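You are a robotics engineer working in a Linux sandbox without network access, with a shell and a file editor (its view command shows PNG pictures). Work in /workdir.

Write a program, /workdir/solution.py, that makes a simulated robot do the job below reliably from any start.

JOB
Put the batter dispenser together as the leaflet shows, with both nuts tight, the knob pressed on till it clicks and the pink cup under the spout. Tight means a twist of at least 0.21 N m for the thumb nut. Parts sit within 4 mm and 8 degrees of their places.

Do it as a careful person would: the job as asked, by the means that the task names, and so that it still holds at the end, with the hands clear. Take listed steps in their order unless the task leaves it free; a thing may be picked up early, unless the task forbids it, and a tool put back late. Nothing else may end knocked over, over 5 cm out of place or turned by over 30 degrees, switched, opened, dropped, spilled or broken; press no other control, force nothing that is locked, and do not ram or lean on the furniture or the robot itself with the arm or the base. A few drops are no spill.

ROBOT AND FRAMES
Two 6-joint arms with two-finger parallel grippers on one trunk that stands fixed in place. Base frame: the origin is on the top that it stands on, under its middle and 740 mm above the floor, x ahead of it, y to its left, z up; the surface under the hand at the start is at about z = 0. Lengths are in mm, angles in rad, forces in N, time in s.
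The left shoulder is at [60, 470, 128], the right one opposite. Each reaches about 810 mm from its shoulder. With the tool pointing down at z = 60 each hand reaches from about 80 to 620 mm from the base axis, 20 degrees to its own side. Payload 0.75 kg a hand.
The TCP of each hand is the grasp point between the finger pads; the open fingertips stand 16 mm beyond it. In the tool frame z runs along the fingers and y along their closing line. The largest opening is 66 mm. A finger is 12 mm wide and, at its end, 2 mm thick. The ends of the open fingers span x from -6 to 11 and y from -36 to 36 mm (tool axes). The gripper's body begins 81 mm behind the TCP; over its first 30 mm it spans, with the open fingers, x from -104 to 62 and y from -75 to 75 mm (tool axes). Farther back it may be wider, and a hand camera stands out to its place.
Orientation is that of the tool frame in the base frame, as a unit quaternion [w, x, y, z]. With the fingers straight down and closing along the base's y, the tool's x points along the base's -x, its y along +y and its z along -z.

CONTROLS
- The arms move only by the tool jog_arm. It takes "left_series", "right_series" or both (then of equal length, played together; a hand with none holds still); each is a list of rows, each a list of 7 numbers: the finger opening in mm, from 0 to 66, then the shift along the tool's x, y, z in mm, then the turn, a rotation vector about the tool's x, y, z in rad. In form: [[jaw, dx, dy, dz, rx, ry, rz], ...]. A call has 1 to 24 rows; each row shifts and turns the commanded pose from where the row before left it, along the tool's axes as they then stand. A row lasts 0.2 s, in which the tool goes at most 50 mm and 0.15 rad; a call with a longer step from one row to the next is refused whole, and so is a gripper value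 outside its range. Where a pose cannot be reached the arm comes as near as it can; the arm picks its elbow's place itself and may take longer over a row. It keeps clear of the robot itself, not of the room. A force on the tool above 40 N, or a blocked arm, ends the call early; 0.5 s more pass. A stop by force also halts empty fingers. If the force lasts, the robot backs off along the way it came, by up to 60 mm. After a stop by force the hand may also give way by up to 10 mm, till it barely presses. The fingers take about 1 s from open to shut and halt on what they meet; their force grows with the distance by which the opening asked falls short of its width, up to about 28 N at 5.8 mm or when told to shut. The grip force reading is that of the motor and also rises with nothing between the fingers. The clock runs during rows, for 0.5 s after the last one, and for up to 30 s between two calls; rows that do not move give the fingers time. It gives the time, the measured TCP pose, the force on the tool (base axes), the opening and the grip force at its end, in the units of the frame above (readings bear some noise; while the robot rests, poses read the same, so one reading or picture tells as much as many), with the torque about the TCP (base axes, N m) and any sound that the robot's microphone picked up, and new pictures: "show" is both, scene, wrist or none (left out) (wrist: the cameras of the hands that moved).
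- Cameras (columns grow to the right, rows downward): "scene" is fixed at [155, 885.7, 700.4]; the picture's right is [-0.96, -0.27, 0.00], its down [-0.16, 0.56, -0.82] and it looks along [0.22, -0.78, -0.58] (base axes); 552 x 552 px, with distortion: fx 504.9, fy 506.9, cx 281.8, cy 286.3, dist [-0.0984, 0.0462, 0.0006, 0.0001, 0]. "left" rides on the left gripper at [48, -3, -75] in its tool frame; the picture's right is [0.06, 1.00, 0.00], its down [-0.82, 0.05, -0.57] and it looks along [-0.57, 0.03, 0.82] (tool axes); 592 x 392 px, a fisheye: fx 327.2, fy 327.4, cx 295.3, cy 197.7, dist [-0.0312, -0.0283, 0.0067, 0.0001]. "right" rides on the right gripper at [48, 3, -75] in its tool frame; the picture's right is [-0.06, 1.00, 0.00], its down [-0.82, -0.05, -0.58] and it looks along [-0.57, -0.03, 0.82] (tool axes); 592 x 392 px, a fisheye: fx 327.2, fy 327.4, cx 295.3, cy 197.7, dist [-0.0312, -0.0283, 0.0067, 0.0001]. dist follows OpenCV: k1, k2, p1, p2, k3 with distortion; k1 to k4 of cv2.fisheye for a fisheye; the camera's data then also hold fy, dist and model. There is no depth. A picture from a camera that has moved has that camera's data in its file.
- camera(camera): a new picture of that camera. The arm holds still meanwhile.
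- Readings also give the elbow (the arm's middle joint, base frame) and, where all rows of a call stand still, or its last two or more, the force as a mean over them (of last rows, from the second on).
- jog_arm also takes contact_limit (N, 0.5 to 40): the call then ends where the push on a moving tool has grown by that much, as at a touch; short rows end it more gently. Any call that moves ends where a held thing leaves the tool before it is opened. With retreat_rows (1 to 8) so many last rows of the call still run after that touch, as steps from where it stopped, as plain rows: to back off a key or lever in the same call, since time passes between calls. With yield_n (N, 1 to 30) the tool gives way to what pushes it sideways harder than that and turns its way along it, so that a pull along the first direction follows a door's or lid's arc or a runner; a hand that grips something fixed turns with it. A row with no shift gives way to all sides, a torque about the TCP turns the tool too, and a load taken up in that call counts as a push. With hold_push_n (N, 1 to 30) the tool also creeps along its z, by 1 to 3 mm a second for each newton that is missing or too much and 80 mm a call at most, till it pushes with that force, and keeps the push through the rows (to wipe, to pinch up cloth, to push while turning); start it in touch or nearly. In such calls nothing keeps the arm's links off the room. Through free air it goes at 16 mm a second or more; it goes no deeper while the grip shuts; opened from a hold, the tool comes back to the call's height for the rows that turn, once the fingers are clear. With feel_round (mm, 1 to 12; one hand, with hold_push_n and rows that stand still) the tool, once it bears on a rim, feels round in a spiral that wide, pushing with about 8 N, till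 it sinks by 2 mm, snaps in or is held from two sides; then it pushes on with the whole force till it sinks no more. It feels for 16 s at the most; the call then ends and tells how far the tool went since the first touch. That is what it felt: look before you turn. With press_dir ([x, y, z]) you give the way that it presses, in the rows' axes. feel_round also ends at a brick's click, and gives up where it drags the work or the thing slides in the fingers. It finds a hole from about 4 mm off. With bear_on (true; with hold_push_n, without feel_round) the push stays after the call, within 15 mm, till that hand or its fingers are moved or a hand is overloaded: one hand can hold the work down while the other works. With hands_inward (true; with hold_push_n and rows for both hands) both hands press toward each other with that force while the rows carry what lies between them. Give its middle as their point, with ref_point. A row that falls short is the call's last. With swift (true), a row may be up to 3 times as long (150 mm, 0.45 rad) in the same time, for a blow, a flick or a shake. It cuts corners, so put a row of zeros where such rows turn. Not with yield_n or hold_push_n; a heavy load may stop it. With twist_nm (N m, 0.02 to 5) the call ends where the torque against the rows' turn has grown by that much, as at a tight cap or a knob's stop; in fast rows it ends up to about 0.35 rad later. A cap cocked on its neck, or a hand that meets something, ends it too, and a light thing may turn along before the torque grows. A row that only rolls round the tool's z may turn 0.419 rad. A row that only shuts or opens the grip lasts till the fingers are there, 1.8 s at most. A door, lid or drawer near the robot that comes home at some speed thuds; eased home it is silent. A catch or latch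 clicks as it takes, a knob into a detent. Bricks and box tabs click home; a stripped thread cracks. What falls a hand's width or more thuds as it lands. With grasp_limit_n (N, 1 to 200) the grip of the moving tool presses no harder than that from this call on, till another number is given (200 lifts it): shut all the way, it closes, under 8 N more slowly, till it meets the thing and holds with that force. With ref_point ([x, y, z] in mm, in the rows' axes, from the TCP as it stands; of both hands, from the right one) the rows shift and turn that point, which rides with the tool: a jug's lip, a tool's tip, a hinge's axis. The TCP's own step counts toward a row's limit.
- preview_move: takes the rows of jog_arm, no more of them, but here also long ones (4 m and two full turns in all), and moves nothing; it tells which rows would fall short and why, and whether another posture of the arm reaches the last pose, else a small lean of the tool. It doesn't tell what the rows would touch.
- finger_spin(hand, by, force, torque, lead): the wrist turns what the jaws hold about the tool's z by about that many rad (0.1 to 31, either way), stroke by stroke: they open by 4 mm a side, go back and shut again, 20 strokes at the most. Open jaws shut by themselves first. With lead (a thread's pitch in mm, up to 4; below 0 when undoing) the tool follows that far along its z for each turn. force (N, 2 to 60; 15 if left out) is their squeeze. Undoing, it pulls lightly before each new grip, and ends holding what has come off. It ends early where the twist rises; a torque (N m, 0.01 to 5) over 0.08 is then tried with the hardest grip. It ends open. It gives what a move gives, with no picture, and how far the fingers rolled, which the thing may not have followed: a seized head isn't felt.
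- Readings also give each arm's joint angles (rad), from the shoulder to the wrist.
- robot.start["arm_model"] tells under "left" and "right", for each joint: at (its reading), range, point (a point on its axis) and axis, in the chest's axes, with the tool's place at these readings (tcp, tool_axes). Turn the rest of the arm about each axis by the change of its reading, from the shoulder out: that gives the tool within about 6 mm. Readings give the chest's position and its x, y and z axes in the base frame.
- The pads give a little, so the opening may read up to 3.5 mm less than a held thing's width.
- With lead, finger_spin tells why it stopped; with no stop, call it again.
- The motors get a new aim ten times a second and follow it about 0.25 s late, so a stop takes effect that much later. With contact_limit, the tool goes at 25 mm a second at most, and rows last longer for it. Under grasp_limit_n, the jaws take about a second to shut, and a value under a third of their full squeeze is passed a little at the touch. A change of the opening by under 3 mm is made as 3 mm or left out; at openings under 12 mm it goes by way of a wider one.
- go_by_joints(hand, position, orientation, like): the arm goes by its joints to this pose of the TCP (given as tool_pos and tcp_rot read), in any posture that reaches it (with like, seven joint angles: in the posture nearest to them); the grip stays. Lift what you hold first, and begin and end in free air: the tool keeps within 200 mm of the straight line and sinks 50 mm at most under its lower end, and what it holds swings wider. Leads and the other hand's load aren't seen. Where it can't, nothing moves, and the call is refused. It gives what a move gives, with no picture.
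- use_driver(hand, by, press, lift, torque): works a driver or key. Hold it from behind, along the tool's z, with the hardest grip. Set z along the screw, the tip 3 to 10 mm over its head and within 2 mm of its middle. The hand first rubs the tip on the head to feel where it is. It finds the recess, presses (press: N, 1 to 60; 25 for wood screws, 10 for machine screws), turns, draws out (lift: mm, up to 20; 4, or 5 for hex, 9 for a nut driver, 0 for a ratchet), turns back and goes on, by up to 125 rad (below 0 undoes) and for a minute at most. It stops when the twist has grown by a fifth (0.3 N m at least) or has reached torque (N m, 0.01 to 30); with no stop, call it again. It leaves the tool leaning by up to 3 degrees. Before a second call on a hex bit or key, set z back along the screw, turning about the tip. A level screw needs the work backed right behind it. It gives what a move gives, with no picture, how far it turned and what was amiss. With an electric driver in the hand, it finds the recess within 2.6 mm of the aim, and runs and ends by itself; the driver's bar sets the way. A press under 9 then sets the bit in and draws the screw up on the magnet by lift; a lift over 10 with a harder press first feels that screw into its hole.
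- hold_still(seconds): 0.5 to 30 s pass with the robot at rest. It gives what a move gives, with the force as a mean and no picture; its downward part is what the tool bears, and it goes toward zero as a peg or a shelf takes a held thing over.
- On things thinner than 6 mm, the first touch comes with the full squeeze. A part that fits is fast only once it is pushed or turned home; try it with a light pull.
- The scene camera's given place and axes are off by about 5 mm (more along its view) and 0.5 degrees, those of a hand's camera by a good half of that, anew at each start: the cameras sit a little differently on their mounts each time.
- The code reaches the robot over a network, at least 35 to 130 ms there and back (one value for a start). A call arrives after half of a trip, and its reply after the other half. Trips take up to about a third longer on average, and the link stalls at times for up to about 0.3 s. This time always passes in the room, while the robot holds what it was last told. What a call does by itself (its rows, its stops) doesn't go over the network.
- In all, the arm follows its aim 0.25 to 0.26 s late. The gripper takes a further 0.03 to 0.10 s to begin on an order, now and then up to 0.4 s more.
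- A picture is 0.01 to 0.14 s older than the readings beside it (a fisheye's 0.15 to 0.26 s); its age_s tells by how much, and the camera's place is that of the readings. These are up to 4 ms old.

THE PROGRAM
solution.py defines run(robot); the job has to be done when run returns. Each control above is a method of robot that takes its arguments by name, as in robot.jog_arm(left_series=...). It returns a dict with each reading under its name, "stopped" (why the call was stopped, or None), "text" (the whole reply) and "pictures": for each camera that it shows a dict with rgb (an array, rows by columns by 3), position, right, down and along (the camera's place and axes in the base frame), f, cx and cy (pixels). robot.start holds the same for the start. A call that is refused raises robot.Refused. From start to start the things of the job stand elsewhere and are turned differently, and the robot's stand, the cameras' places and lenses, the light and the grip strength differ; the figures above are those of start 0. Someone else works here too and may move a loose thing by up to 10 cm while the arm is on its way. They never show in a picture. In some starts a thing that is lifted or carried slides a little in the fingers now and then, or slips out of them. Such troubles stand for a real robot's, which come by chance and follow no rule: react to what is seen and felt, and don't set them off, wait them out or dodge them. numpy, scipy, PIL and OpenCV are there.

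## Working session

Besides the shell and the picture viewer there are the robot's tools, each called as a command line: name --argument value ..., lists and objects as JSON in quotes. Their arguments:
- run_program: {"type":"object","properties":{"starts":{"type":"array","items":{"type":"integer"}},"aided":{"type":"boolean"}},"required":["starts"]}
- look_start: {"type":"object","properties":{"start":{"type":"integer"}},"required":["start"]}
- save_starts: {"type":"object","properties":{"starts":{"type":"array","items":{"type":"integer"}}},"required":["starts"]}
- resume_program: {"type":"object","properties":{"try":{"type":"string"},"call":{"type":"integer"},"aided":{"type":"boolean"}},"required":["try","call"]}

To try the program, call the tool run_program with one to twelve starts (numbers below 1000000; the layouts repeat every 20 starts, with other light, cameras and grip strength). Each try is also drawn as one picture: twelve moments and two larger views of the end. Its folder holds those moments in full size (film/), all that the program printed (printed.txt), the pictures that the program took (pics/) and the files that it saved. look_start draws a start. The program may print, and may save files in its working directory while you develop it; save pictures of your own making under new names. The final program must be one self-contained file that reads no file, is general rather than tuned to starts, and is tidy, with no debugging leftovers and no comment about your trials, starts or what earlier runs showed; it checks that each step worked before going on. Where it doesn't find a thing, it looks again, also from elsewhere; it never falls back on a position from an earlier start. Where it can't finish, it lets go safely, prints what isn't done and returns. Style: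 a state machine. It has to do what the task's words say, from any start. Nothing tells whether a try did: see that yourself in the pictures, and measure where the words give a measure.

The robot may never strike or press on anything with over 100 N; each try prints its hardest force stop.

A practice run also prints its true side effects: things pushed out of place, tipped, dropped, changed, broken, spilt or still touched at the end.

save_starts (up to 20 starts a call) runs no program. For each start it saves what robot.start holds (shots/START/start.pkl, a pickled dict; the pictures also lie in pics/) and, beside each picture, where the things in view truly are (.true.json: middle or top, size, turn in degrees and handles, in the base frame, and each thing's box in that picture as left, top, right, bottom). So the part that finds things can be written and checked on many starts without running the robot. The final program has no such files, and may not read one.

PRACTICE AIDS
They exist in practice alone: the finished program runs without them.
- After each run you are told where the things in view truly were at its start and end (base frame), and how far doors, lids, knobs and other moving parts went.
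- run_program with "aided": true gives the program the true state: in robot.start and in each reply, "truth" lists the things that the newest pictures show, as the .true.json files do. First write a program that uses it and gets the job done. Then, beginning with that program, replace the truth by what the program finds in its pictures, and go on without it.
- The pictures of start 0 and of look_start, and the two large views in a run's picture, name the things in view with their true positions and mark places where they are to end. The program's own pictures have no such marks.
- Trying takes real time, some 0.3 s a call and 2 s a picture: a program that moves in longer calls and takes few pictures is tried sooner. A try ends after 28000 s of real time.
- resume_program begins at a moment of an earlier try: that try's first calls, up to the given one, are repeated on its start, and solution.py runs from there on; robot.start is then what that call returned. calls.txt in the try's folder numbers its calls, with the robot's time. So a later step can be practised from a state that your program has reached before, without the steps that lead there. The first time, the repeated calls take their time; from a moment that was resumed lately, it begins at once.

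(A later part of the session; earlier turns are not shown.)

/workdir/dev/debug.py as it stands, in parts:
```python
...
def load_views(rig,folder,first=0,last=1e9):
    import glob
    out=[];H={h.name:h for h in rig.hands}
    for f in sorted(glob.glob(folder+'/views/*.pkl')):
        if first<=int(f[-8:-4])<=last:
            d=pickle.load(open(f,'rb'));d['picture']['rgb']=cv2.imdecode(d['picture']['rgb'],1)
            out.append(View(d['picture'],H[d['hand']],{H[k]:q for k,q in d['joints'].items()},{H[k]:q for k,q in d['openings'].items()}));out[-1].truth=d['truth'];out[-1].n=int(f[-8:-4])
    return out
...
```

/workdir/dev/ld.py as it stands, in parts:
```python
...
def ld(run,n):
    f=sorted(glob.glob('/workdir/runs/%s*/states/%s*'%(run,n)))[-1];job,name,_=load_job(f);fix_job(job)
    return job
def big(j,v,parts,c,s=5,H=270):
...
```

```bash
cd /workdir; cat src/86_skills.py
```

```text
# ----------------------------------------------------------------------------- skills

# The left hand's places (x, y, heading in degrees) for looking over the board, and over the rest of the table.
LOOKOUTS = ((210, 390, -90), (170, 150, -30), (330, 110, -70), (290, 260, 10), (410, 280, -50), (470, 400, -95))
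FURTHER_LOOKOUTS = ((470, 170, -10), (300, 330, 60), (200, 260, -150), (110, 270, -100))
JOINT_FRICTION = 6.0


class Worker:
    """Looks at parts, takes them and sets them down."""

    def __init__(self, robot):
        self.world, self.board = World(), Part("board")
        self.rig, self.finder = Rig(robot, self.world), Finder(self.world, self.board)
        self.planner = Planner(self.rig, self.board)

    def load(self, hand):
        return next((part for part in self.world.parts if part.holder is hand), None)

    def go(self, hand, goal, jaw=None):
        """Travels to a posture, sending the other hand home if it is in the way."""
        jaw, other = hand.jaw if jaw is None else jaw, self.rig.other(hand)
        route = self.planner.space(hand, max(jaw, hand.opening)).route(hand.joints, goal)
        if route is None and travel(other.joints, other.home) > 40 and goal is not hand.home:
            self.park(other)
            route = self.planner.space(hand, max(jaw, hand.opening)).route(hand.joints, goal)
        if route is None:
            raise Trouble("no free route for the %s hand" % hand.name)
        hand.jaw = jaw
        self.rig.move({hand: route})
        hand.recall_command()

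    def reach(self, hand, tool, jaw=None):
        goal = min(hand.postures(tool), key=discomfort, default=None)
        if goal is None:
            raise Trouble("a pose is out of reach")
        self.go(hand, goal, jaw)

    def park(self, *hands):
        for hand in hands:
            if travel(hand.joints, hand.home) > 40:
                self.go(hand, hand.home)

    def look_round(self, lookouts, variant):
        """Pictures of the table, from places that change with the variant."""
        views, swerve = [], turn(Z * 2.4 * variant) @ X * min(variant, 1)
        self.park(*self.rig.hands)
        for hand in self.rig.hands:
            for x, y, yaw in lookouts:
                tool = pose((x + 30 * swerve[0], (y + 30 * swerve[1]) * hand.side, 290), facing((yaw + 15 * swerve[0]) * hand.side * DEG))
                space = self.planner.space(hand, WIDEST)
                paths = (space.along([shifted(tool, rise * Z)], 25) for rise in (0, 45, 80))
                for path in itertools.islice(filter(None, paths), 1):
                    self.go(hand, path[0], WIDEST)
                    views.append(self.rig.picture(hand))
            self.park(hand)
        return views

    def watch(self, hands, focus, parts, avoid=(), **options):
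        """Takes one of the free hands to where it sees the parts well; returns that hand, or None."""
        choices = {hand: self.planner.viewpoint(hand, focus, parts, avoid, **options) for hand in hands}
        hand = max(hands, key=lambda each: choices[each][0])
        if choices[hand][0] > 0:
            self.go(hand, choices[hand][1], WIDEST)
            return hand
        return None

    def close_looks(self, part):
        """Pictures of a part from two sides; where none is free, the hands are cleared and look from farther off."""
        views, near = [], max(140, 2.2 * part.reach)
        for _ in range(3):
            hand = self.watch(self.rig.hands, part.centre(), [part], [view.eye for view in views], radius=part.reach,
                              distances=(near, near + 45, near + 110), slopes=(20, 32, 45, 60))
            if hand:
                views.append(self.rig.picture(hand))
            else:
                self.park(*self.rig.hands)
                near += 50
            if len(views) == 2:
                break
        return views

    def inspect(self, part):
        """Makes sure from near how a part lies; tells whether it is there."""
        views = self.close_looks(part)
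        found = bool(views) and self.finder.refind(views, part)
        if found:
            self.level(part)
            self.world.fit(views, [part])
            debug_views(self, views, [part])
        return found

    def seek(self, views, part):
        """Looks from near at the places that have the colour of a part which the views did not make out."""
        for _, spot in self.finder.spots(views, part, 2):
            if part.frame is None:
                self.world.put(part, resting(part, spot + Z * self.finder.floor(spot)), spread(5, 5, 0.1))
                if not self.inspect(part):
                    self.world.lose(part)

    def level(self, part):
        """A part that stands nearly on end on one floor stands quite on end."""
        up = np.sign(part.frame[2, 2])
        foot = place(part.frame, part.skin[up * part.skin[:, 2] < (up * part.skin[:, 2]).min() + 1])
        if part.name == "stand":
            if lean(part.frame) < 2 * DEG:
                self.world.put(part, levelled(part.frame), spread(2, 0.2, 0.0007, 0.01))
        elif part.name in SMALL and abs(part.frame[2, 2]) > np.cos(12 * DEG) and abs(self.finder.floor(foot) - foot[:, 2].mean()).max() < 4:
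            spot = np.r_[part.centre()[:2], self.finder.floor(foot).max()]
            self.world.put(part, resting(part, spot, np.diag([1, up, up])), spread(1, 0.5, 0.002))
        elif part.name != "yoke":
            self.world.put(part, righted(part.frame), spread(1, 1, 0.01))

    def follow(self, views, parts, near, far=None):
        """Refits parts of which the first may have moved a little, or else by more; returns its support, 0 if it is not seen."""
        fits = []
        for doubt, searches in ((near, (5,)), (far, (24, 4))):
            if doubt is not None and max([support for support, _ in fits], default=0) < CLEARLY_SEEN:
                saved = self.world.snapshot()
                self.world.loosen(parts[0], doubt)
                self.world.fit(views, parts, searches=searches)
                support, count = self.world.support(views, parts[0])
                log("   follow", parts[0].name, searches[0], round(support, 2), count, np.array([100 * self.world.support([v], p)[0] for p in parts for v in views]).round())
                debug_views(self, views, parts)
                if support > parts[0].least_support() and count > 12:
                    fits.append((support - 0.002 * searches[0], self.world.snapshot()))
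                self.world.restore(saved, views)
        if not fits:
            return 0.0
        support, snapshot = max(fits, key=lambda fit: fit[0])
        self.world.restore(snapshot, views)
        return support

    def look(self, hands):
        return [self.rig.picture(hand) for hand in hands]

    def grips(self, hand, part):
        return max(part.grip.width - 6, 0.8) < hand.opening < part.grip.width + 4

    def close_in(self, part, hand, hold):
        """Brings the open fingers round a part, looking at it on the way."""
        rig = self.rig
        self.reach(hand, backed(part.frame @ hold, APPROACH), gape(part.grip))
        for distance in (22, 5):
            before = part.centre()
            seen = self.follow(self.look([hand]), [part], spread(1, 0.3, 0.003, 0.005), spread(8, 0.5, 0.005, 0.05))
            if not seen or norm(part.centre() - before) > 7:
                raise Trouble("the %s is not where it was" % part.name)
            tool = part.frame @ hold
            rig.settle(hand, backed(tool, max(distance, min(norm(hand.now()[:3, 3] - tool[:3, 3]) - 8, 35))), tolerance=1.5, tries=4)
            rig.glide(hand, backed(tool, distance))
        if rig.settle(hand, tool, part.grip.depth * Z) > 4:
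            raise Trouble("the fingers do not get round the %s" % part.name)

    def grasp(self, part, hand, hold):
        self.park(self.rig.other(hand))
        self.close_in(part, hand, hold)
        self.rig.set_jaws([hand], 0, part.grip.force)
        log("   grip opening %.1f" % hand.opening)
        if not self.grips(hand, part):
            raise Trouble("the fingers missed the %s" % part.name)
        frame = inverse(hand.now()) @ part.frame
        self.world.put(part, shifted(frame, -Y * (frame @ hold)[1, 3]), spread(0.5, 0.5, 0.01, 0.01), hand)

    def follow_load(self, part, eyes, others=()):
        """Refits a held part, and the things near it, from new pictures."""
        views = self.look(eyes)
        if part.name == "spring":
            self.finder.find_coils(views[0], part, 0.05)
        if not self.grips(part.holder, part) or not self.follow(views, [part, *others], spread(1, 1, 0.03, 0.01), spread(4, 4, 0.15, 0.05)):
            raise Trouble("the %s has slipped" % part.name)
        log("   in hand", describe(part.frame))
        return views

    def refind_load(self, part):
        """Looks with both hands how a part now sits in the fingers; tells whether they see it."""
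        hand, before = part.holder, part.frame
        at, pads = hand.now() @ before, place(hand.now(), part.grip.depth * Z)
        eye = self.watch([self.rig.other(hand)], place(at, part.middle), [part], [place(hand.now(), hand.mount[:3, 3])], radius=part.reach)
        views = self.look(filter(None, (hand, eye)))
        if part.name == "spring" and any(self.finder.find_coils(views[0], part, tilt) > 0.62 for tilt in (0.05, 0.25, 0.25)):
            return True
        turns = [hand.now()[:3, 1] * angle for angle in range(-60, 61, 12)] + [hand.now()[:3, 0] * angle for angle in (-22, -11, 11, 22)]
        guesses = [(-0.002 * norm(vector), turned(at, turn(vector * DEG), pads)) for vector in turns]
        found = self.finder.choose(views, part, guesses, (24, 8, 4))
        self.world.put(part, inverse(hand.now()) @ part.frame if found else before, spread(1, 1, 0.02, 0.02), hand)
        return bool(found)

    def let_go(self, hand, opening):
        """Opens the fingers and draws them back."""
        part = self.load(hand)
        if part:
            self.world.put(part, hand.now() @ part.frame, spread(1, 1, 0.02, 0.01))
        self.rig.set_jaws([hand], opening)
        self.withdraw(hand)

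    def retreat(self, hand, shifts, stride):
        """Makes the first of some short moves that ends with room round the hand, or else the roomiest."""
        space, gaps = self.planner.space(hand), []
        for shift in shifts:
            joints = hand.posture_near(shifted(hand.now(), shift), hand.joints, margin=0.05)
            gaps.append(min(space.gap(joints), 4) if joints is not None and abs(joints - hand.joints).max() < 1 else -np.inf)
        if max(gaps) > -np.inf:
            self.rig.glide(hand, shifted(hand.now(), shifts[np.argmax(gaps)]), stride)

    def withdraw(self, hand):
        self.retreat(hand, [-share * APPROACH * hand.now()[:3, 2] for share in (1, 0.75, 0.55)], 10)

    def rise(self, hand, height):
        self.retreat(hand, [share * height * Z for share in (1, 0.7, 0.4)], 15)

    def lower(self, part, mouth, seat, guided=0.0, enough=-2.5, hardest=12.0):
        """Lowers a held part from mouth toward seat till it bears, or till its height over the seat is small enough.
        Below the height guided, the part is left to find its own way sideways."""
        hand, last = part.holder, -np.inf
        foot, span = part.frame[:3, 3], max(mouth[2, 3] - seat[2, 3], 1.0)
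        for _ in range(40):
            here, push = place(hand.now(), foot), max(-hand.strain(foot)[2], hand.force[2] - JOINT_FRICTION)
            height = here[2] - seat[2, 3]
            log("     lower h %.1f push %.1f off" % (height, push), (here - blend(seat, mouth, np.clip(height / span, 0, 1))[:3, 3])[:2], hand.force)
            if height < enough or push > 1.45 * hardest or (push > min(hardest, 3.5 if height < 2 else 7) and last - height < 0.7):
                break
            step = min(3.5 if height > span - 3 else np.clip((height - 3) / 2, 3, 14), max(1.2 * hardest - max(push, 0), 1.5))
            at = blend(seat, mouth, np.clip((height - step) / span, 0, 1))
            at[2, 3], last = here[2] - step, height
            if height < guided:
                at[:2, 3] += np.clip(here - at[:3, 3], -1.5, 1.5)[:2]
            self.rig.move({hand: [hand.correction(at @ inverse(part.frame), foot, 0.05, 0.9)]}, 10, free=False)

    def stand_on_board(self, part, rest):
        """Sets a held part down in a resting pose."""
        hand = part.holder
        self.reach(hand, shifted(rest, LIFT * Z) @ inverse(part.frame))
        self.follow([self.rig.picture(hand)], [part, self.board], spread(1, 1, 0.03, 0.01), spread(4, 4, 0.15, 0.05))
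        self.rig.glide(hand, shifted(rest, 9 * Z) @ inverse(part.frame))
        self.rig.settle(hand, shifted(rest, 5 * Z) @ inverse(part.frame), part.frame[:3, 3], 1.5, 0.03, 5)
        self.lower(part, shifted(rest, 5 * Z), rest)
        self.let_go(hand, release_gape(part.grip))

    def carry(self, stand, frames, holds):
        """Takes the stand through its poses, a post in each hand. Where a shoulder cannot keep it lifted, that end is dragged."""
        rig, last = self.rig, stand.frame
        for hand, hold in holds.items():
            self.close_in(stand, hand, hold)
        rig.set_jaws(rig.hands, 0)
        if not all(self.grips(hand, stand) for hand in rig.hands):
            raise Trouble("the fingers missed the posts")
        holds = {hand: inverse(stand.frame) @ hand.now() for hand in rig.hands}
        unloaded = {hand: hand.drift.copy() for hand in rig.hands}
        try:
            rig.move({hand: hand.path_through([shifted(hand.now(), TAKE_UP * Z)]) for hand in rig.hands}, 9)
            for frame, height in [(frame, CARRIED) for frame in (frames[0], *frames)] + [(frames[-1], -5)]:
                tools = {hand: frame @ inverse(last) @ hand.now() for hand in rig.hands}
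                for hand, tool in tools.items():
                    tool[2, 3] = min((frame @ holds[hand])[2, 3] + height, hand.now()[2, 3] + hand.spare_lift())
                rig.move({hand: hand.path_through([tool]) for hand, tool in tools.items()}, 7)
                last, misses = frame, np.array([(hand.now() - frame @ hold)[:3, 3] for hand, hold in holds.items()])
                log("   slide", describe(last), insets(self.board, last), misses.ravel(), [hand.force for hand in rig.hands], np.array([(hand.command-hand.joints)[1]*1e3 for hand in rig.hands]))
                self.world.put(stand, shifted(frame, misses.mean(0) * [1, 1, 0]), spread(4, 1, 0.005, 0.03))
                if norm(misses[:, :2]).max() > 18:
                    raise Trouble("the stand does not come along")
        finally:
            for hand in rig.hands:
                hand.drift = unloaded[hand]
            rig.relax(*rig.hands)
        log("   carried", [((hand.now() - last @ hold)[:3, 3], hand.force, hand.opening) for hand, hold in holds.items()])
        rig.set_jaws(rig.hands, gape(stand.grip))
        for hand in rig.hands:
            self.withdraw(hand)
```

```bash
cd /workdir; cat src/80_plans.py
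```

```text
# ------------------------------------------------------------------------------ plans

APPROACH, HOVER, LIFT, STRAY = 45.0, 16.0, 40.0, 8.0
ANY_PITCH = (0, 15, 30, 45, 60, 75, 90, 105, 120, 135, 145)
LYING = dict(knob=[90], nut=[38, 90], cup=[78], funnel=[66], spring=[90], rod=[90], yoke=[0])

# A hold is the tool's pose in the part's frame. Spin turns the part's goal about its axis.
Plan = collections.namedtuple("Plan", "cost hand grip hold spin", defaults=[np.eye(4)])


def hold_at(grip, pitch, side=1, heading=0.0):
    rotation = facing(heading, pitch)
    point = np.array(grip.point, float) * [1, side, 1]
    position = point - rotation @ [2 * abs(np.sin(pitch)), 0, grip.depth]
    lowest = place(pose(position, rotation), [(-3, 0, FINGERTIP), (8, 0, FINGERTIP)])[:, 2].min()
    return pose(position + Z * max(grip.low - lowest, 0) * (abs(pitch) < 1.3), rotation)


def holds(grip, pitches):
    if grip.on_ends:
        return [(np.pi / 2, hold_at(grip, np.pi / 2) @ pose(0 * Z, turn(Z * sense * np.pi / 2))) for sense in (1, -1) if pitches]
    signed = sorted({sign * pitch for pitch in pitches for sign in (1, -1)}, key=abs)
    return [(pitch * DEG, hold_at(grip, pitch * DEG, side)) for pitch in signed for side in ((1, -1) if grip.point[1] else (1,))]


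def gape(grip):
    return min(WIDEST, grip.width + 24)


def release_gape(grip):
    return min(WIDEST, grip.width + 16)


def backed(tool, distance):
    return tool @ pose(-distance * Z)


def righted(frame):
    """The frame spun about its z so that its y lies level."""
    level = frame[2, :3]
    return frame @ pose(0 * Z, turn(Z * np.arctan2(level[1], level[0])))


def ends(part, frame):
    """The frames that fit a part in this pose: either end of a lying spring can be its foot."""
    if part.name == "spring" and lean(frame) > 60 * DEG:
        return [frame, righted(turned(frame, turn(Z * np.pi), place(frame, part.middle)))]
    return [frame]


def resting(part, spot, rotation=np.eye(3)):
    """The pose in which a part with this rotation lies on a spot."""
    frame = pose(spot - rotation @ part.middle, rotation)
    return shifted(frame, Z * (spot[2] - place(frame, part.skin)[:, 2].min()))


class Planner:
    """Chooses grasps, routes and viewpoints from what the world model holds."""

    def __init__(self, rig, board):
        self.rig, self.world, self.board = rig, rig.world, board
        self.dice, self.whim = np.random.default_rng(0), 0.0

    def skins(self, skip=()):
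        return [place(part.pose_at(self.rig.postures()), part.skin) for part in self.world.parts if part not in skip]

    def space(self, hand, opening=None, skip=(), alone=False, extra=()):
        held = [part for part in self.world.parts if part.holder is hand]
        obstacles, other = self.skins(held + list(skip)) + list(extra), self.rig.other(hand)
        if not alone:
            obstacles.append(arm_skin(other.links(other.joints), other.opening))
        load = place(held[0].frame, held[0].skin) if held and held[0] not in skip else None
        return Space(hand, self.board, obstacles, hand.opening if opening is None else opening, load)

    @staticmethod
    def best(space, options, margins):
        """Of (key, tool poses) options, the most comfortable one with room: (cost, key), or None."""
        ranked = []
        for key, tools in options:
            costs = [min(map(discomfort, space.hand.postures(tool, margin=0.08)), default=np.inf) for tool in (tools[0], tools[-1])]
            ranked.append((np.mean(costs), key, tools))
        found = []
        for cost, key, tools in sorted(ranked, key=lambda option: option[0]):
            if cost > min([total for total, _ in found], default=50):
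                break
            path = space.along(tools, margins)
            if path:
                found.append((cost + 0.05 * max(12 - space.gap(path[0]), 0) + 0.1 * max(3 - space.gap(path[-1]), 0), key))
        return min(found, key=lambda option: option[0], default=None)

    def pick_up(self, space, part, at, hold, most):
        """The best turn of a hold about the part's axis for taking it, raised by most at most: (cost, hold), or None."""
        for rise in np.linspace(0, most, 1 + int(np.ceil(most / 3))):
            options = []
            for spin in part.spins():
                tool = shifted(at @ spin @ hold, rise * Z)
                if tool[2, 2] < -0.15 and abs(tool[2, 1]) < 0.5 and space.hand.postures(shifted(tool, LIFT * Z)):
                    options.append((inverse(at) @ tool, [backed(tool, APPROACH), backed(tool, APPROACH / 2), tool]))
            found = self.best(space, options, (7, 2, 1.5))
            if found or not options:
                return found and (found[0] + 0.05 * rise, found[1])
        return None

    def set_down(self, space, part, mouth, seat, hold):
        """The best spin of a part's goal for bringing it there: (cost, spin), or None."""
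        options = []
        for spin in part.spins():
            first, last = mouth @ spin @ hold, seat @ spin @ hold
            if last[2, 2] < 0.05 and abs(last[2, 1]) < 0.5:
                options.append((spin, [shifted(first, HOVER * Z), blend(first, last, 0.5), backed(last, APPROACH), last]))
        return self.best(space, options, (6, 2, 7, 1.5))

    def picks(self, part, at, pitches=None):
        """The plans for taking a part from a pose, the best first, but for a whim; with no pitches given, those that are fit to mount it."""
        found = []
        for hand, (rank, grip) in itertools.product(self.rig.hands, enumerate(GRIPS[part.name])):
            space = self.space(hand, gape(grip), [part], True, [place(at, part.skin)])
            for pitch, hold in holds(grip, pitches or grip.pitches):
                pick = self.pick_up(space, part, at, hold, grip.rise)
                if pick:
                    cost = pick[0] + 0.5 * pitch ** 2 + 0.3 * (pitch < 0) + rank + self.whim * self.dice.random()
                    found.append(Plan(cost, hand, grip, pick[1]))
        return sorted(found, key=lambda pick: pick.cost)

    def transfer(self, part, picks, mouth, seat):
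        """The best of the picks for bringing a part to a seat, or None."""
        plans, spaces = [], functools.cache(lambda hand, grip: self.space(hand, release_gape(grip), [part], True, [place(seat, part.skin)]))
        for pick in picks:
            put = all(plan.cost > pick.cost for plan in plans) and self.set_down(spaces(pick.hand, pick.grip), part, mouth, seat, pick.hold)
            if put:
                plans.append(pick._replace(cost=pick.cost + put[0], spin=put[1]))
        return min(plans, key=lambda plan: plan.cost, default=None)

    def putting_by(self, part, picks, rest):
        return self.transfer(part, picks[:8], shifted(rest, (LIFT - HOVER) * Z), rest)

    def free_spots(self, part, near, rotation=np.eye(3), keep_off=()):
        """Places on the board, or on the table before it, where a part with this rotation has room round it, the nearest first."""
        grid = place(self.board.frame, np.array([(x, y, BOARD_TOP * (x > -BOARD_HALF[0])) for x in range(-275, 126, 25) for y in range(-325, 326, 25)]))
        shadows = grid[:, None] + (part.skin[::1 + len(part.skin) // 150] - part.middle) @ rotation.T
        x, y, _ = local(self.board.frame, shadows).T
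        level = ((abs(x) < BOARD_HALF[0] - 14) & (abs(y) < BOARD_HALF[1] - 14)).all(0) | (x < -BOARD_HALF[0] - 34).all(0)
        points = np.vstack(self.skins([part, self.board]) + FIXTURES + list(keep_off)
                           + [place(self.board.frame, solid.skin(8)) for solid in self.board.solids[1:]])
        grid, room = grid[level], cKDTree(points[:, :2]).query(shadows[level][..., :2])[0].min(1)
        order = np.argsort(norm(grid - near) - 2 * np.minimum(room, 75))
        return grid[order][room[order] > 26]

    def relay(self, part, picks, near, onward, keep_off=()):
        """A plan and a pose for standing a part on the board such that onward(pose) holds, if possible all round that pose too; or None."""
        fallback = None
        for spot in self.free_spots(part, near, keep_off=keep_off)[:30] if picks else ():
            rest = resting(part, spot)
            plan = self.putting_by(part, picks, rest)
            if plan and onward(rest):
                if all(onward(shifted(rest, STRAY * way)) for way in (X, Y, -X, -Y)):
                    return plan, rest
                fallback = fallback or (plan, rest)
        return fallback

    def lay_down(self, part, picks, near, onward):
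        """A plan and a pose for laying a part on its side, or a little short of that, such that onward(pose on its side) holds; or None."""
        spots = functools.cache(lambda tilt, heading: self.free_spots(part, near, turn(Z * heading) @ turn(Y * tilt * DEG))[:30:3])
        for short, tilt, rank, heading in itertools.product((0, 10), LYING[part.name] if picks else (), range(10), np.arange(0, 360, 30) * DEG):
            for spot in spots(tilt, heading)[rank:rank + 1]:
                lying, rest = [resting(part, spot, turn(Z * heading) @ turn(Y * (tilt + more) * DEG)) for more in (0, short)]
                plan = self.putting_by(part, picks, rest)
                if plan and onward(lying):
                    return plan, rest
        return None

    def clear_share(self, hand, eye, focus, parts, radius):
        """How much of the parts' outlines near the focus an eye would see."""
        shares, postures = [], self.rig.postures()
        for part in parts:
            points = part.outline(part.pose_at(postures), eye, 0.02)[0]
            points = points[norm(points - focus) < radius]
            if len(points):
                shares.append(self.world.in_sight(hand, eye, points, part, postures, self.rig.openings()).mean())
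        return (min(shares) + np.mean(shares)) / 2 if shares else 1.0

    def viewpoint(self, hand, focus, parts, avoid=(), distances=(165, 210, 280), slopes=(12, 25, 40, 60), radius=30.0):
        """A posture whose camera sees much of the parts near the focus, from a new side: (score, posture)."""
        space, options = self.space(hand, WIDEST), []
        for heading, slope, distance in itertools.product(np.arange(0, 360, 20) * DEG, slopes, distances):
            rotation = facing(heading, (55 - slope) * DEG)
            sight = rotation @ hand.mount[:3, 2]
            tool = pose(focus - distance * sight - rotation @ hand.mount[:3, 3], rotation)
            joints = min(hand.postures(tool, margin=0.1), key=discomfort, default=None)
            if joints is not None and joints[2] > 0.4 and abs(joints[4]) > 0.25:
                fresh = min([norm(np.cross(sight, unit(focus - eye))) for eye in avoid], default=1)
                merit = (0.25 + fresh) * min(distances) / distance * np.exp(-0.15 * discomfort(joints) - 0.002 * abs(slope - slopes[1]))
                options.append((merit, joints, focus - distance * sight))
        found = []
        for merit, joints, eye in sorted(options, key=lambda option: -option[0]):
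            if len(found) > 24 or merit < max([score for score, _ in found], default=0):
                break
            if space.gap(joints) > 30:
                found.append((merit * self.clear_share(hand, eye, focus, parts, radius), joints))
        return max(found, key=lambda option: option[0], default=(0, None))
```

```bash
cd /workdir; python3 dev/sm.py 056 214 | grep -v "stops so far" | cut -c1-220 | tail -60; ls runs/056_start214/states | tail -30
```

```text
===== 056_start214 layout 14  363  607 STATE recover the first nut tight
survey@0 [73 cup] [125 yoke] 
   148 304 <jog_arm> None heard: thud
   149 304 TROUBLE dropped on purpose
survey@151 
   203 382 TROUBLE the nut is not in sight
survey@203 
   256 451 TROUBLE the nut is not in sight
survey@256 
   308 522 TROUBLE the nut is not in sight
survey@308 
   363 607 TROUBLE the nut is not in sight

0078_assess.pkl
0078_choose_grasp.pkl
0078_pick.pkl
0097_approach.pkl
0114_insert.pkl
0121_release.pkl
0123_check.pkl
0125_next_step.pkl
0125_step_done.pkl
0130_assess.pkl
0130_choose_grasp.pkl
0130_pick.pkl
0147_approach.pkl
0149_recover.pkl
0151_survey.pkl
0194_next_step.pkl
0194_search_guide.pkl
0203_recover.pkl
0203_survey.pkl
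0246_next_step.pkl
0246_search_guide.pkl
0256_recover.pkl
0256_survey.pkl
0299_next_step.pkl
0299_search_guide.pkl
0308_recover.pkl
0308_survey.pkl
0353_next_step.pkl
0353_search_guide.pkl
0363_recover.pkl
```

```bash
cd /workdir; cat dev/stub_drop.py; cat dev/ld.py; cat dev/dry.py | head -80
```

```text
import sys;sys.path.insert(0,'/workdir/dev')
from core import *
def run(robot):
    arm_drops(4)
    dev_run(robot,lambda j,s:j.counts['troubles',len(j.mounted)]>4)
import sys,glob,os,pickle
sys.path.insert(0,'/workdir/dev');os.chdir('/tmp')
import core
from core import *
core.log=lambda *a:print(*a)
def ld(run,n):
    f=sorted(glob.glob('/workdir/runs/%s*/states/%s*'%(run,n)))[-1];job,name,_=load_job(f);fix_job(job)
    return job
def big(j,v,parts,c,s=5,H=270):
    im=cv2.resize((255*(v.rgb[...,::-1]/255.)**0.55).astype(np.uint8),None,fx=s,fy=s,interpolation=cv2.INTER_CUBIC)
    for q in parts:
        P,uv,n=j.world.visible(v,q)
        if len(P):
            r,g=v.edges(uv,n,1);ok=(abs(r)<0.9)&(g>3)
            for u,o in zip((uv+.5)*s-.5,ok): cv2.circle(im,tuple(int(x) for x in np.round(u*16)),20,(0,255,0) if o else (0,0,255),-1,cv2.LINE_AA,4)
    x,y=(np.clip(v.project(c),0,[591,391])*s).astype(int);pad=cv2.copyMakeBorder(im,H,H,H,H,0)
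    return pad[y:y+2*H,x:x+2*H][::-1,::-1]
import json
def pic_views(rig,folder,a=1,b=1e9,opening=66.):
    out=[]
    for f in sorted(glob.glob(folder+'/pics/*.json'),key=lambda f:int(os.path.basename(f).split('_')[0])):
        n,h=os.path.basename(f)[:-5].split('_');n=int(n)
        if h=='scene' or not a<=n<=b: continue
        p=json.load(open(f));p['rgb']=cv2.imread(f[:-5]+'.png')[...,::-1].copy();hand=getattr(rig,h)
        tool=camera_pose(p)@inverse(hand.nominal_mount)
        q=min(hand.postures(tool,False) ,key=discomfort)
        q=hand.read_posture(q,tool[:3,3],tool[:3,:3],(0.05,0.0001))
        v=View(p,hand,{hand:q,rig.other(hand):rig.other(hand).home},{h:opening for h in rig.hands});v.n=n;out.append(v)
    return out
"""dry run of the planning: teleporting robot, perfect sight. dry.py [layouts] [seed]"""
import sys,time
exec(open('/workdir/dev/ld.py').read())
LINES=[]
def lg(*a): LINES.append(' '.join(str(x) for x in a))
core.log=lg;core.debug_views=lambda *a:None;core.truth_line=lambda *a:None;core.print=lambda *a:lg(*a)
class V:
    def __init__(s,h): s.eye=place(h.now(),h.mount[:3,3])
J=[None];LOWERING.update(knob=(5,12),nut=(1,12))
def move(s,paths,stride=35.,free=True):
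    for h,p in paths.items():
        h.joints=h.command=np.array(p[-1])
        if h.jaw>0: h.opening=h.jaw
def set_jaws(s,hands,opening,force=200):
    j=J[0]
    for h in hands:
        h.jaw=opening;h.opening=opening or (16 if len(hands)>1 else j.part.grip.width)
def roll(s,h,a): h.joints=h.command=h.joints-np.eye(6)[5]*h.side*a;h.twist=0.5 if J[0].nut_height()<0.7 else 0.03
def push(s,*a,**k): s.clicks+=1
Rig.move,Rig.set_jaws,Rig.roll,Rig.push=move,set_jaws,roll,push
Rig.picture=lambda s,h:V(h);Rig.relax=lambda s,*h:None;Hand.strain=lambda s,p:np.zeros(3)
Hand.correction=lambda s,t,p,tilt,ease=0.3:s.path_through([t])[0]
Worker.follow=lambda *a,**k:1.0;World.support=lambda *a,**k:(1.0,100);World.fit=lambda *a,**k:None
def refind(s,v,p): return True
Job.survey=lambda s:s.next_step;Finder.refind=refind;Finder.find_coils=lambda *a:1.0
_let=Worker.let_go
def let_go(s,h,o):
    p=s.load(h);_let(s,h,o)
    if p: p.frame=shifted(p.frame,Z*(s.finder.floor(place(p.frame,p.skin))-place(p.frame,p.skin)[:,2]).max()) if s.rest is not None else p.frame
Worker.let_go=let_go
def first_states():
    out={}
    for d in sorted(glob.glob('/workdir/runs/0[2-9]*_start*')):
        fs=[f for f in sorted(glob.glob(d+'/states/*next_step.pkl')) if int(f.split('/')[-1][:4])<40]
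        if fs and int(d.split('/')[-1][:3])>=25: out[int(d.split('start')[-1])%20]=fs[0]
    return out
def jiggle(j,rng):
    """someone moves one or two small parts"""
    for p in rng.choice([p for p in j.stock if p.name in ('cup','nut','knob','spring','lid')],2,replace=False):
        for _ in range(30):
            f=shifted(p.frame,turn(Z*rng.uniform(0,7))@X*rng.uniform(40,100));c=place(f,p.skin)
            pts=np.vstack(j.planner.skins([p,j.board])+FIXTURES+[place(j.board.frame,s.skin(8)) for s in j.board.solids[1:]])
            fl=j.finder.floor(c)
            if cKDTree(pts[:,:2]).query(c[::5,:2])[0].min()>12 and np.ptp(fl)==0 and abs(local(j.board.frame,c)[:,1]).max()<420:
                p.frame=shifted(f,Z*(fl-c[:,2]).max());lg('moved',p.name,p.centre());break
def dry(L,f,seed=0):
    j,name,_=load_job(f);fix_job(j);J[0]=j;LINES.clear();t=time.time()
    for p in j.stock+[j.board]:
        q=Part(p.name);p.grip,p.solids,p.skin=q.grip,q.solids,q.skin;p.held_solids=getattr(p,"held_solids",q.solids)
    if seed: jiggle(j,np.random.default_rng(seed*100+L))
    state=j.next_step;n=0;bad=None
    while state and n<400:
        n+=1;lg('STATE',state.__name__,j.step and j.step.label)
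        try: state=state()
        except Trouble as e: bad='%s in %s at %s: %s'%(e,state.__name__,j.step.label,describe(j.part.pose_at(j.rig.postures())) if j.part and j.part.frame is not None else '');break
    relays=[LINES[i].split('put_by ')[1].split()[1] for i in range(len(LINES)) if 'STATE put_by' in LINES[i]]
    print(L,seed,'%.0fs'%(time.time()-t),'BAD '+bad if bad else 'ok','relays',relays,'carry' if any('carried' in l for l in LINES) else '',flush=True)
    open('/tmp/dry_%d_%d.txt'%(L,seed),'w').write('\n'.join(LINES))
    if bad: pickle.dump(j,open('/tmp/dry_%d_%d.pkl'%(L,seed),'wb'))
    return j
if __name__=='__main__':
    F=first_states()
    Ls=[int(x) for x in sys.argv[1].split(',')] if len(sys.argv)>1 and sys.argv[1]!='all' else sorted(F)
    seeds=[int(x) for x in sys.argv[2].split(',')] if len(sys.argv)>2 else [0]
    from multiprocessing import Pool
    def one(a): dry(a[0],F[a[0]],a[1])
    with Pool(2) as p: p.map(one,[(L,s) for s in seeds for L in Ls],1)
```

```bash
cd /workdir; grep -v "stops so far" runs/056_start214/log.txt | awk '$1>=151 && $1<=256' | cut -c1-200 | head -120; ls runs/056_start214/views | head -80 | tr '\n' ' '; sed -n 1,60p dev/logger.py 2>/dev/null | head -5; ls dev
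```

```text
 151  306 STATE survey the first nut tight
 194  355    board [315.8 -22.   -0.1] [-0.   0.   0.2] deg (np.float64(0.8359708615925647), 3981)
 194  362    follow stand 5 0.81 3034 [ 88.  68.  87.  75.  90.  85.   0.  62.  17.  85.  77.  90.  81.  93.  88.   0.  86.  63.  49.  61.   0.  61.   0.  34.   0.  59.   0.  69.  78.  74.  70.  71.  
 194  365       nut bonus 0.05 support 0.48 139 [ -78.4 -437.6   -2. ] tilt 28
 194  365       nut bonus 0.03 support 0.61 119 [ -85.  -432.4   -1.2] tilt 22
 194  365       nut bonus 0.03 support 0.50 122 [-88.4 429.    0.2] tilt 35
 194  365       nut bonus 0.03 support 0.43 120 [ -89.2 -435.8    0.9] tilt 29
 194  366       nut bonus 0.02 support 0.45 117 [-84.2 429.5   0.4] tilt 18
 194  366 STATE next_step the first nut tight
 194  366 STATE search_guide the first nut tight
 203  381       nut bonus 0.00 support 0.09 226 [280.2  72.2 189.5] tilt 3
 203  381       nut bonus 0.00 support 0.12 232 [279.9  73.2 191.8] tilt 1
 203  381       nut bonus 0.00 support 0.10 241 [279.7  73.7 196.2] tilt 1
 203  381       nut bonus 0.00 support 0.12 246 [280.2  73.1 202.2] tilt 2
 203  381       nut bonus 0.00 support 0.12 250 [278.8  73.  205.8] tilt 2
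 203  382       nut bonus 0.00 support 0.14 251 [280.3  72.9 208.2] tilt 1
 203  382       nut bonus -1.00 support 0.31 253 [ -86.5 -432.1   -0.8] tilt 18
 203  382       nut bonus -0.10 support 0.30 225 [290.   83.7 194. ] tilt 77
 203  382       nut bonus -0.10 support 0.38 231 [283.1  78.6 187.2] tilt 74
 203  382       nut bonus -0.10 support 0.21 316 [294.2  80.5 192.9] tilt 111
 203  382       nut bonus -0.10 support 0.31 187 [280.1  76.  188.7] tilt 57
 203  382 TROUBLE the nut is not in sight 
 203  382 STATE recover the first nut tight
 203  382 STATE survey the first nut tight
 246  425    board [315.8 -22.   -0.1] [-0.  -0.   0.2] deg (np.float64(0.7839655636265805), 3717)
 246  430    follow stand 5 0.77 3022 [ 65.  88.  81.  88.  84.  79.   0.  84.  94.  76.  78.  44.  93.  87.  96.   0.  79.  92.  63.   0.  56.   0.  40.  65.   0.  58.   0.  77.  75.  56.   0.  58.  
 246  435       nut bonus 0.03 support 0.50 536 [403.1 179.6  24.1] tilt 16
 246  435       nut bonus 0.03 support 0.49 540 [403.  179.4  24.1] tilt 15
 246  435       nut bonus 0.03 support 0.51 566 [404.2 180.2  22.5] tilt 15
 246  436       nut bonus 0.03 support 0.49 578 [404.8 179.4  22.2] tilt 22
 246  436       nut bonus 0.03 support 0.45 531 [402.5 179.4  23.6] tilt 7
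 246  436 STATE next_step the first nut tight
 246  436 STATE search_guide the first nut tight
 256  450       nut bonus 0.00 support 0.10 233 [279.8  72.8 190.7] tilt 0
 256  450       nut bonus 0.00 support 0.10 225 [280.   73.1 192.4] tilt 5
 256  450       nut bonus 0.00 support 0.11 238 [280.4  73.  196.6] tilt 3
 256  450       nut bonus 0.00 support 0.13 247 [280.8  73.2 201.9] tilt 2
 256  450       nut bonus 0.00 support 0.09 253 [280.7  73.4 205.6] tilt 1
 256  450       nut bonus 0.00 support 0.15 252 [280.7  73.6 209.4] tilt 4
 256  450       nut bonus -1.00 support 0.33 291 [404.4 180.4  24.1] tilt 20
 256  450       nut bonus -0.10 support 0.29 222 [290.5  83.5 194.2] tilt 79
 256  450       nut bonus -0.10 support 0.29 190 [280.8  75.9 189. ] tilt 57
 256  450       nut bonus -0.10 support 0.15 306 [272.9  80.  194.5] tilt 95
 256  451       nut bonus -0.10 support 0.21 261 [287.6  79.2 191.1] tilt 100
 256  451 TROUBLE the nut is not in sight 
 256  451 STATE recover the first nut tight
 256  451 STATE survey the first nut tight
0004.pkl 0006.pkl 0008.pkl 0010.pkl 0012.pkl 0014.pkl 0017.pkl 0019.pkl 0021.pkl 0023.pkl 0025.pkl 0027.pkl 0030.pkl 0032.pkl 0034.pkl 0036.pkl 0039.pkl 0044.pkl 0053.pkl 0056.pkl 0057.pkl 0060.pkl 0061.pkl 0068.pkl 0069.pkl 0072.pkl 0073.pkl 0076.pkl 0078.pkl 0081.pkl 0086.pkl 0097.pkl 0100.pkl 0101.pkl 0105.pkl 0106.pkl 0120.pkl 0121.pkl 0124.pkl 0125.pkl 0127.pkl 0130.pkl 0134.pkl 0139.pkl 0147.pkl 0154.pkl 0156.pkl 0158.pkl 0160.pkl 0162.pkl 0164.pkl 0167.pkl 0170.pkl 0172.pkl 0175.pkl 0177.pkl 0179.pkl 0181.pkl 0183.pkl 0185.pkl 0188.pkl 0191.pkl 0193.pkl 0197.pkl 0199.pkl 0201.pkl 0203.pkl 0208.pkl 0210.pkl 0212.pkl 0214.pkl 0216.pkl 0218.pkl 0220.pkl 0223.pkl 0225.pkl 0228.pkl 0230.pkl 0232.pkl 0234.pkl __pycache__
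build.sh
col.py
core.py
cover.py
dbg
dbg.py
debug.py
dimfit.py
dimopt.py
dims.py
dims2.py
dry.py
exp1.py
final.py
fnd.py
ident.py
kin.py
ld.py
lg.sh
lib0.py
log.txt
montage.py
o1.txt
o2.txt
off.py
poses004.pk
resume.txt
rp.py
sheet.py
sim.py
sm.py
stub.py
stub_drop.py
sub.py
sup.py
t1.py
t2.py
t3.py
t4.py
t5.py
t6.py
t7.py
t8.py
t9.py
test_cup_yoke.py
tr.py
trc.py
vis.py
```

```bash
cd /workdir; cat dev/debug.py | head -120; cat > /tmp/n1.py <<'EOF'
exec(open('/workdir/dev/ld.py').read())
j=ld('056_start214','0256_recover')
views=load_views(j.rig,'/workdir/runs/056_start214',246,256)
print(len(views))
ims=[big(j,v,[],np.array([402,175,28.]),5,220) for v in views[:2]]
cv2.imwrite('/workdir/view/a.jpg',np.hstack(ims))
EOF
OMP_NUM_THREADS=1 python3 /tmp/n1.py
```

```text
import os,pickle,time
np.set_printoptions(precision=1,suppress=True,linewidth=200)
_T0=time.time();_N=[0]
def log(*a):
    with open('log.txt','a') as f: print('%4d %4.0f'%(_N[0],time.time()-_T0),*a,file=f)
def describe(p): return '%s %s deg'%(p[:3,3],turn_of(p[:3,:3])/DEG)
_K=[0]
def debug_views(w,views,parts):
    ims=[]
    for v in views:
        p=parts[0];at=p.pose_at(v.joints);c=place(at,p.middle);s=float(np.clip(norm(v.eye-c)/327*400/(2.3*p.reach+25),0.8,3))
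        im=cv2.resize((255*(v.rgb[...,::-1]/255.)**0.65).astype(np.uint8),None,fx=s,fy=s,interpolation=cv2.INTER_CUBIC)
        for q in parts:
            P,uv,n=w.world.visible(v,q)
            if len(P):
                r,g=v.edges(uv,n,1);ok=(abs(r)<0.9)&(g>3)
                for u,o in zip((uv+.5)*s-.5,ok): cv2.circle(im,tuple(int(x) for x in np.round(u*16)),14,(0,255,0) if o else (0,0,255),-1,cv2.LINE_AA,4)
        x,y=np.clip(v.project(c),0,[592,392])*s;pad=cv2.copyMakeBorder(im,200,200,200,200,0);o=pad[int(y):int(y)+400,int(x):int(x)+400]
        o=np.ascontiguousarray(o[::-1,::-1]);cv2.putText(o,'%d %s %s'%(_N[0],p.name,getattr(v.owner,'name','scene')),(4,16),0,0.55,(0,255,255),1);ims.append(o)
    os.makedirs('dbg',exist_ok=True)
    for o in ims[:4]: cv2.imwrite('dbg/%03d_%04d.jpg'%(_K[0],_N[0]),o);_K[0]+=1
class Spy:
    """counts calls, keeps the newest truth, logs odd texts"""
    def __init__(s,robot): s.robot=robot;s.start=robot.start;s.Refused=robot.Refused;s.truth=robot.start.get('truth')
    def __getattr__(s,name):
        if name.startswith('__'): raise AttributeError(name)
        f=getattr(s.robot,name)
        def call(**kw):
            _N[0]+=1;r=s.last=f(**kw)
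            if r.get('truth'): s.truth=r['truth']
            extra=[l for l in r['text'].split('\n') if not l.startswith(('time_s','left_','right_','chest','truth')) and l.strip() and 'joints allow' not in l and not l.startswith('stops so far')]
            if name!='camera' and (extra or r.get('stopped')): log('  <%s>'%name,r.get('stopped'),' | '.join(extra)[:500])
            return r
        return call
def truth_line(w,*names):
    T=getattr(w.rig.robot,'truth',None) or []
    for t in T:
        if any(n in t['name'].split()[-1] for n in names): log('   TRUTH',t['name'],t.get('centre'),t.get('yaw'),t.get('tilt'),t.get('foot_top_z'))

_pic=Rig.picture
def _picture(s,hand):
    s.robot.last=None;v=_pic(s,hand)
    os.makedirs('views',exist_ok=True);r=s.robot.last;p=dict(r['pictures'][hand.name]);p['rgb']=cv2.imencode('.png',np.asarray(p['rgb']))[1]
    pickle.dump(dict(picture=p,hand=hand.name,joints={h.name:q for h,q in v.joints.items()},openings={h.name:q for h,q in v.openings.items()},truth=r.get('truth')),open('views/%04d.pkl'%_N[0],'wb'))
    return v
Rig.picture=_picture
def load_views(rig,folder,first=0,last=1e9):
    import glob
    out=[];H={h.name:h for h in rig.hands}
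    for f in sorted(glob.glob(folder+'/views/*.pkl')):
        if first<=int(f[-8:-4])<=last:
            d=pickle.load(open(f,'rb'));d['picture']['rgb']=cv2.imdecode(d['picture']['rgb'],1)
            out.append(View(d['picture'],H[d['hand']],{H[k]:q for k,q in d['joints'].items()},{H[k]:q for k,q in d['openings'].items()}));out[-1].truth=d['truth'];out[-1].n=int(f[-8:-4])
    return out
def dev_run(robot,stop_at=None,patch=None):
    """runs the state machine, saving the job before each state; /workdir/dev/resume.txt names a saved one"""
    spy=Spy(robot);f='/workdir/dev/resume.txt'
    if robot.start['time_s']>1:
        job,name,_N[0]=load_job(open(f).read().strip());job.rig.robot=spy;state=getattr(job,name)
        for p in job.stock+[job.board]:
            q=Part(p.name);p.grip,p.solids,p.skin=q.grip,q.solids,q.skin;p.held_solids=getattr(p,"held_solids",q.solids)
        fix_job(job)
    else: job=Job(spy);state=job.survey
    os.makedirs('states',exist_ok=True)
    while state:
        job.rig.robot=None;pickle.dump((job,state.__name__,_N[0]),open('states/%04d_%s.pkl'%(_N[0],state.__name__),'wb'));job.rig.robot=spy
        log('STATE',state.__name__,job.step and job.step.label)
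        if stop_at and stop_at(job,state.__name__): break
        state=job.advance(state) if hasattr(job,'advance') else state()
    return job
_move=Rig.move
TRACE=[False]
def _mv(s,paths,stride=35.0,free=True):
    b={h:(h.joints,h.command,h.slack()) for h in paths}
    _move(s,paths,stride,free)
    for h,p in paths.items():
        if TRACE[0] and travel(p[-1],b[h][0])<25:
            log('       want',(p[-1]-b[h][0])*1e3,'cmd',(h.command-b[h][1])*1e3,'got',(h.joints-b[h][0])*1e3,'slack',b[h][2]*1e3,'play',h.friction(h.joints)[1][:3]*1e3)
Rig.move=_mv
def dev_load(robot): return dev_run(robot,lambda j,s:True)

class _U(pickle.Unpickler):
    def find_class(s,m,n):
        if n=='Step': return _OldStep
        return super().find_class(m,n)
class _OldStep(tuple):
    def __new__(c,*a): return tuple.__new__(c,a)
def load_job(f): return _U(open(f,'rb')).load()
def fix_job(job):
    new=lambda s:[t for t in STEPS if t.name==s[1] and np.sign(t.seat[0])==np.sign(s[5][0])][0]
    job.mounted={new(s):p for s,p in job.mounted.items()}
    if job.step: job.step=new(job.step)
    job.planner.dice=np.random.default_rng(0);job.planner.whim=0.
    if not hasattr(job,'taken_from'): job.taken_from=None if job.origin is None else job.origin@job.plan.hold
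    job.rig.clicks=getattr(job.rig,'clicks',0)
    for p in job.stock+[job.board]: p.held_solids=getattr(p,'held_solids',p.solids);p.mark=Part(p.name).mark
    for h in job.rig.hands: h.last_gape=getattr(h,'last_gape',47.);h.hues=getattr(h,'hues',np.zeros((201,201)))
    for k,v in dict(at_guide=False,origin=None,counts=collections.Counter(),stand_ready=True,clicks_before=0,idle_twists={h:[0.05] for h in job.rig.hands}).items():
        if not hasattr(job,k): setattr(job,k,v)
_play=Rig.play
def _pl(s,tracks,stride=35.0,rest=1,**o):
    b={h:(h.joints,h.command,h.drift.copy()) for h in tracks}
    try: _play(s,tracks,stride,rest,**o)
    finally:
        r=s.robot.last
        with open('trace.pkl','ab') as f:
            for h in tracks: pickle.dump(dict(n=_N[0],hand=h.name,q0=b[h][0],c0=b[h][1],drift=b[h][2],q=h.joints,c=h.command,stride=stride,rest=rest,f=r[h.name+'_wrist_force'],t=r[h.name+'_ft_torque'],
                load=next((p.name for p in s.world.parts if p.holder is h),None),text=r['text'] if _N[0]%40==0 else None,keys=list(r) if _N[0]%40==0 else None),f)
Rig.play=_pl

# ---- own drops, to test the recovery
DROP={}
_jog=Rig.jog
def _dropjog(s,series,**o):
    h=DROP.get('hand')
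    if h in series:
        rows=np.array(series[h]);rows[max(DROP['left'],0):,0]=DROP['open'];DROP['left']-=len(rows);series={**series,h:rows}
    return _jog(s,series,**o)
Rig.jog=_dropjog
_go=Worker.go
4
```

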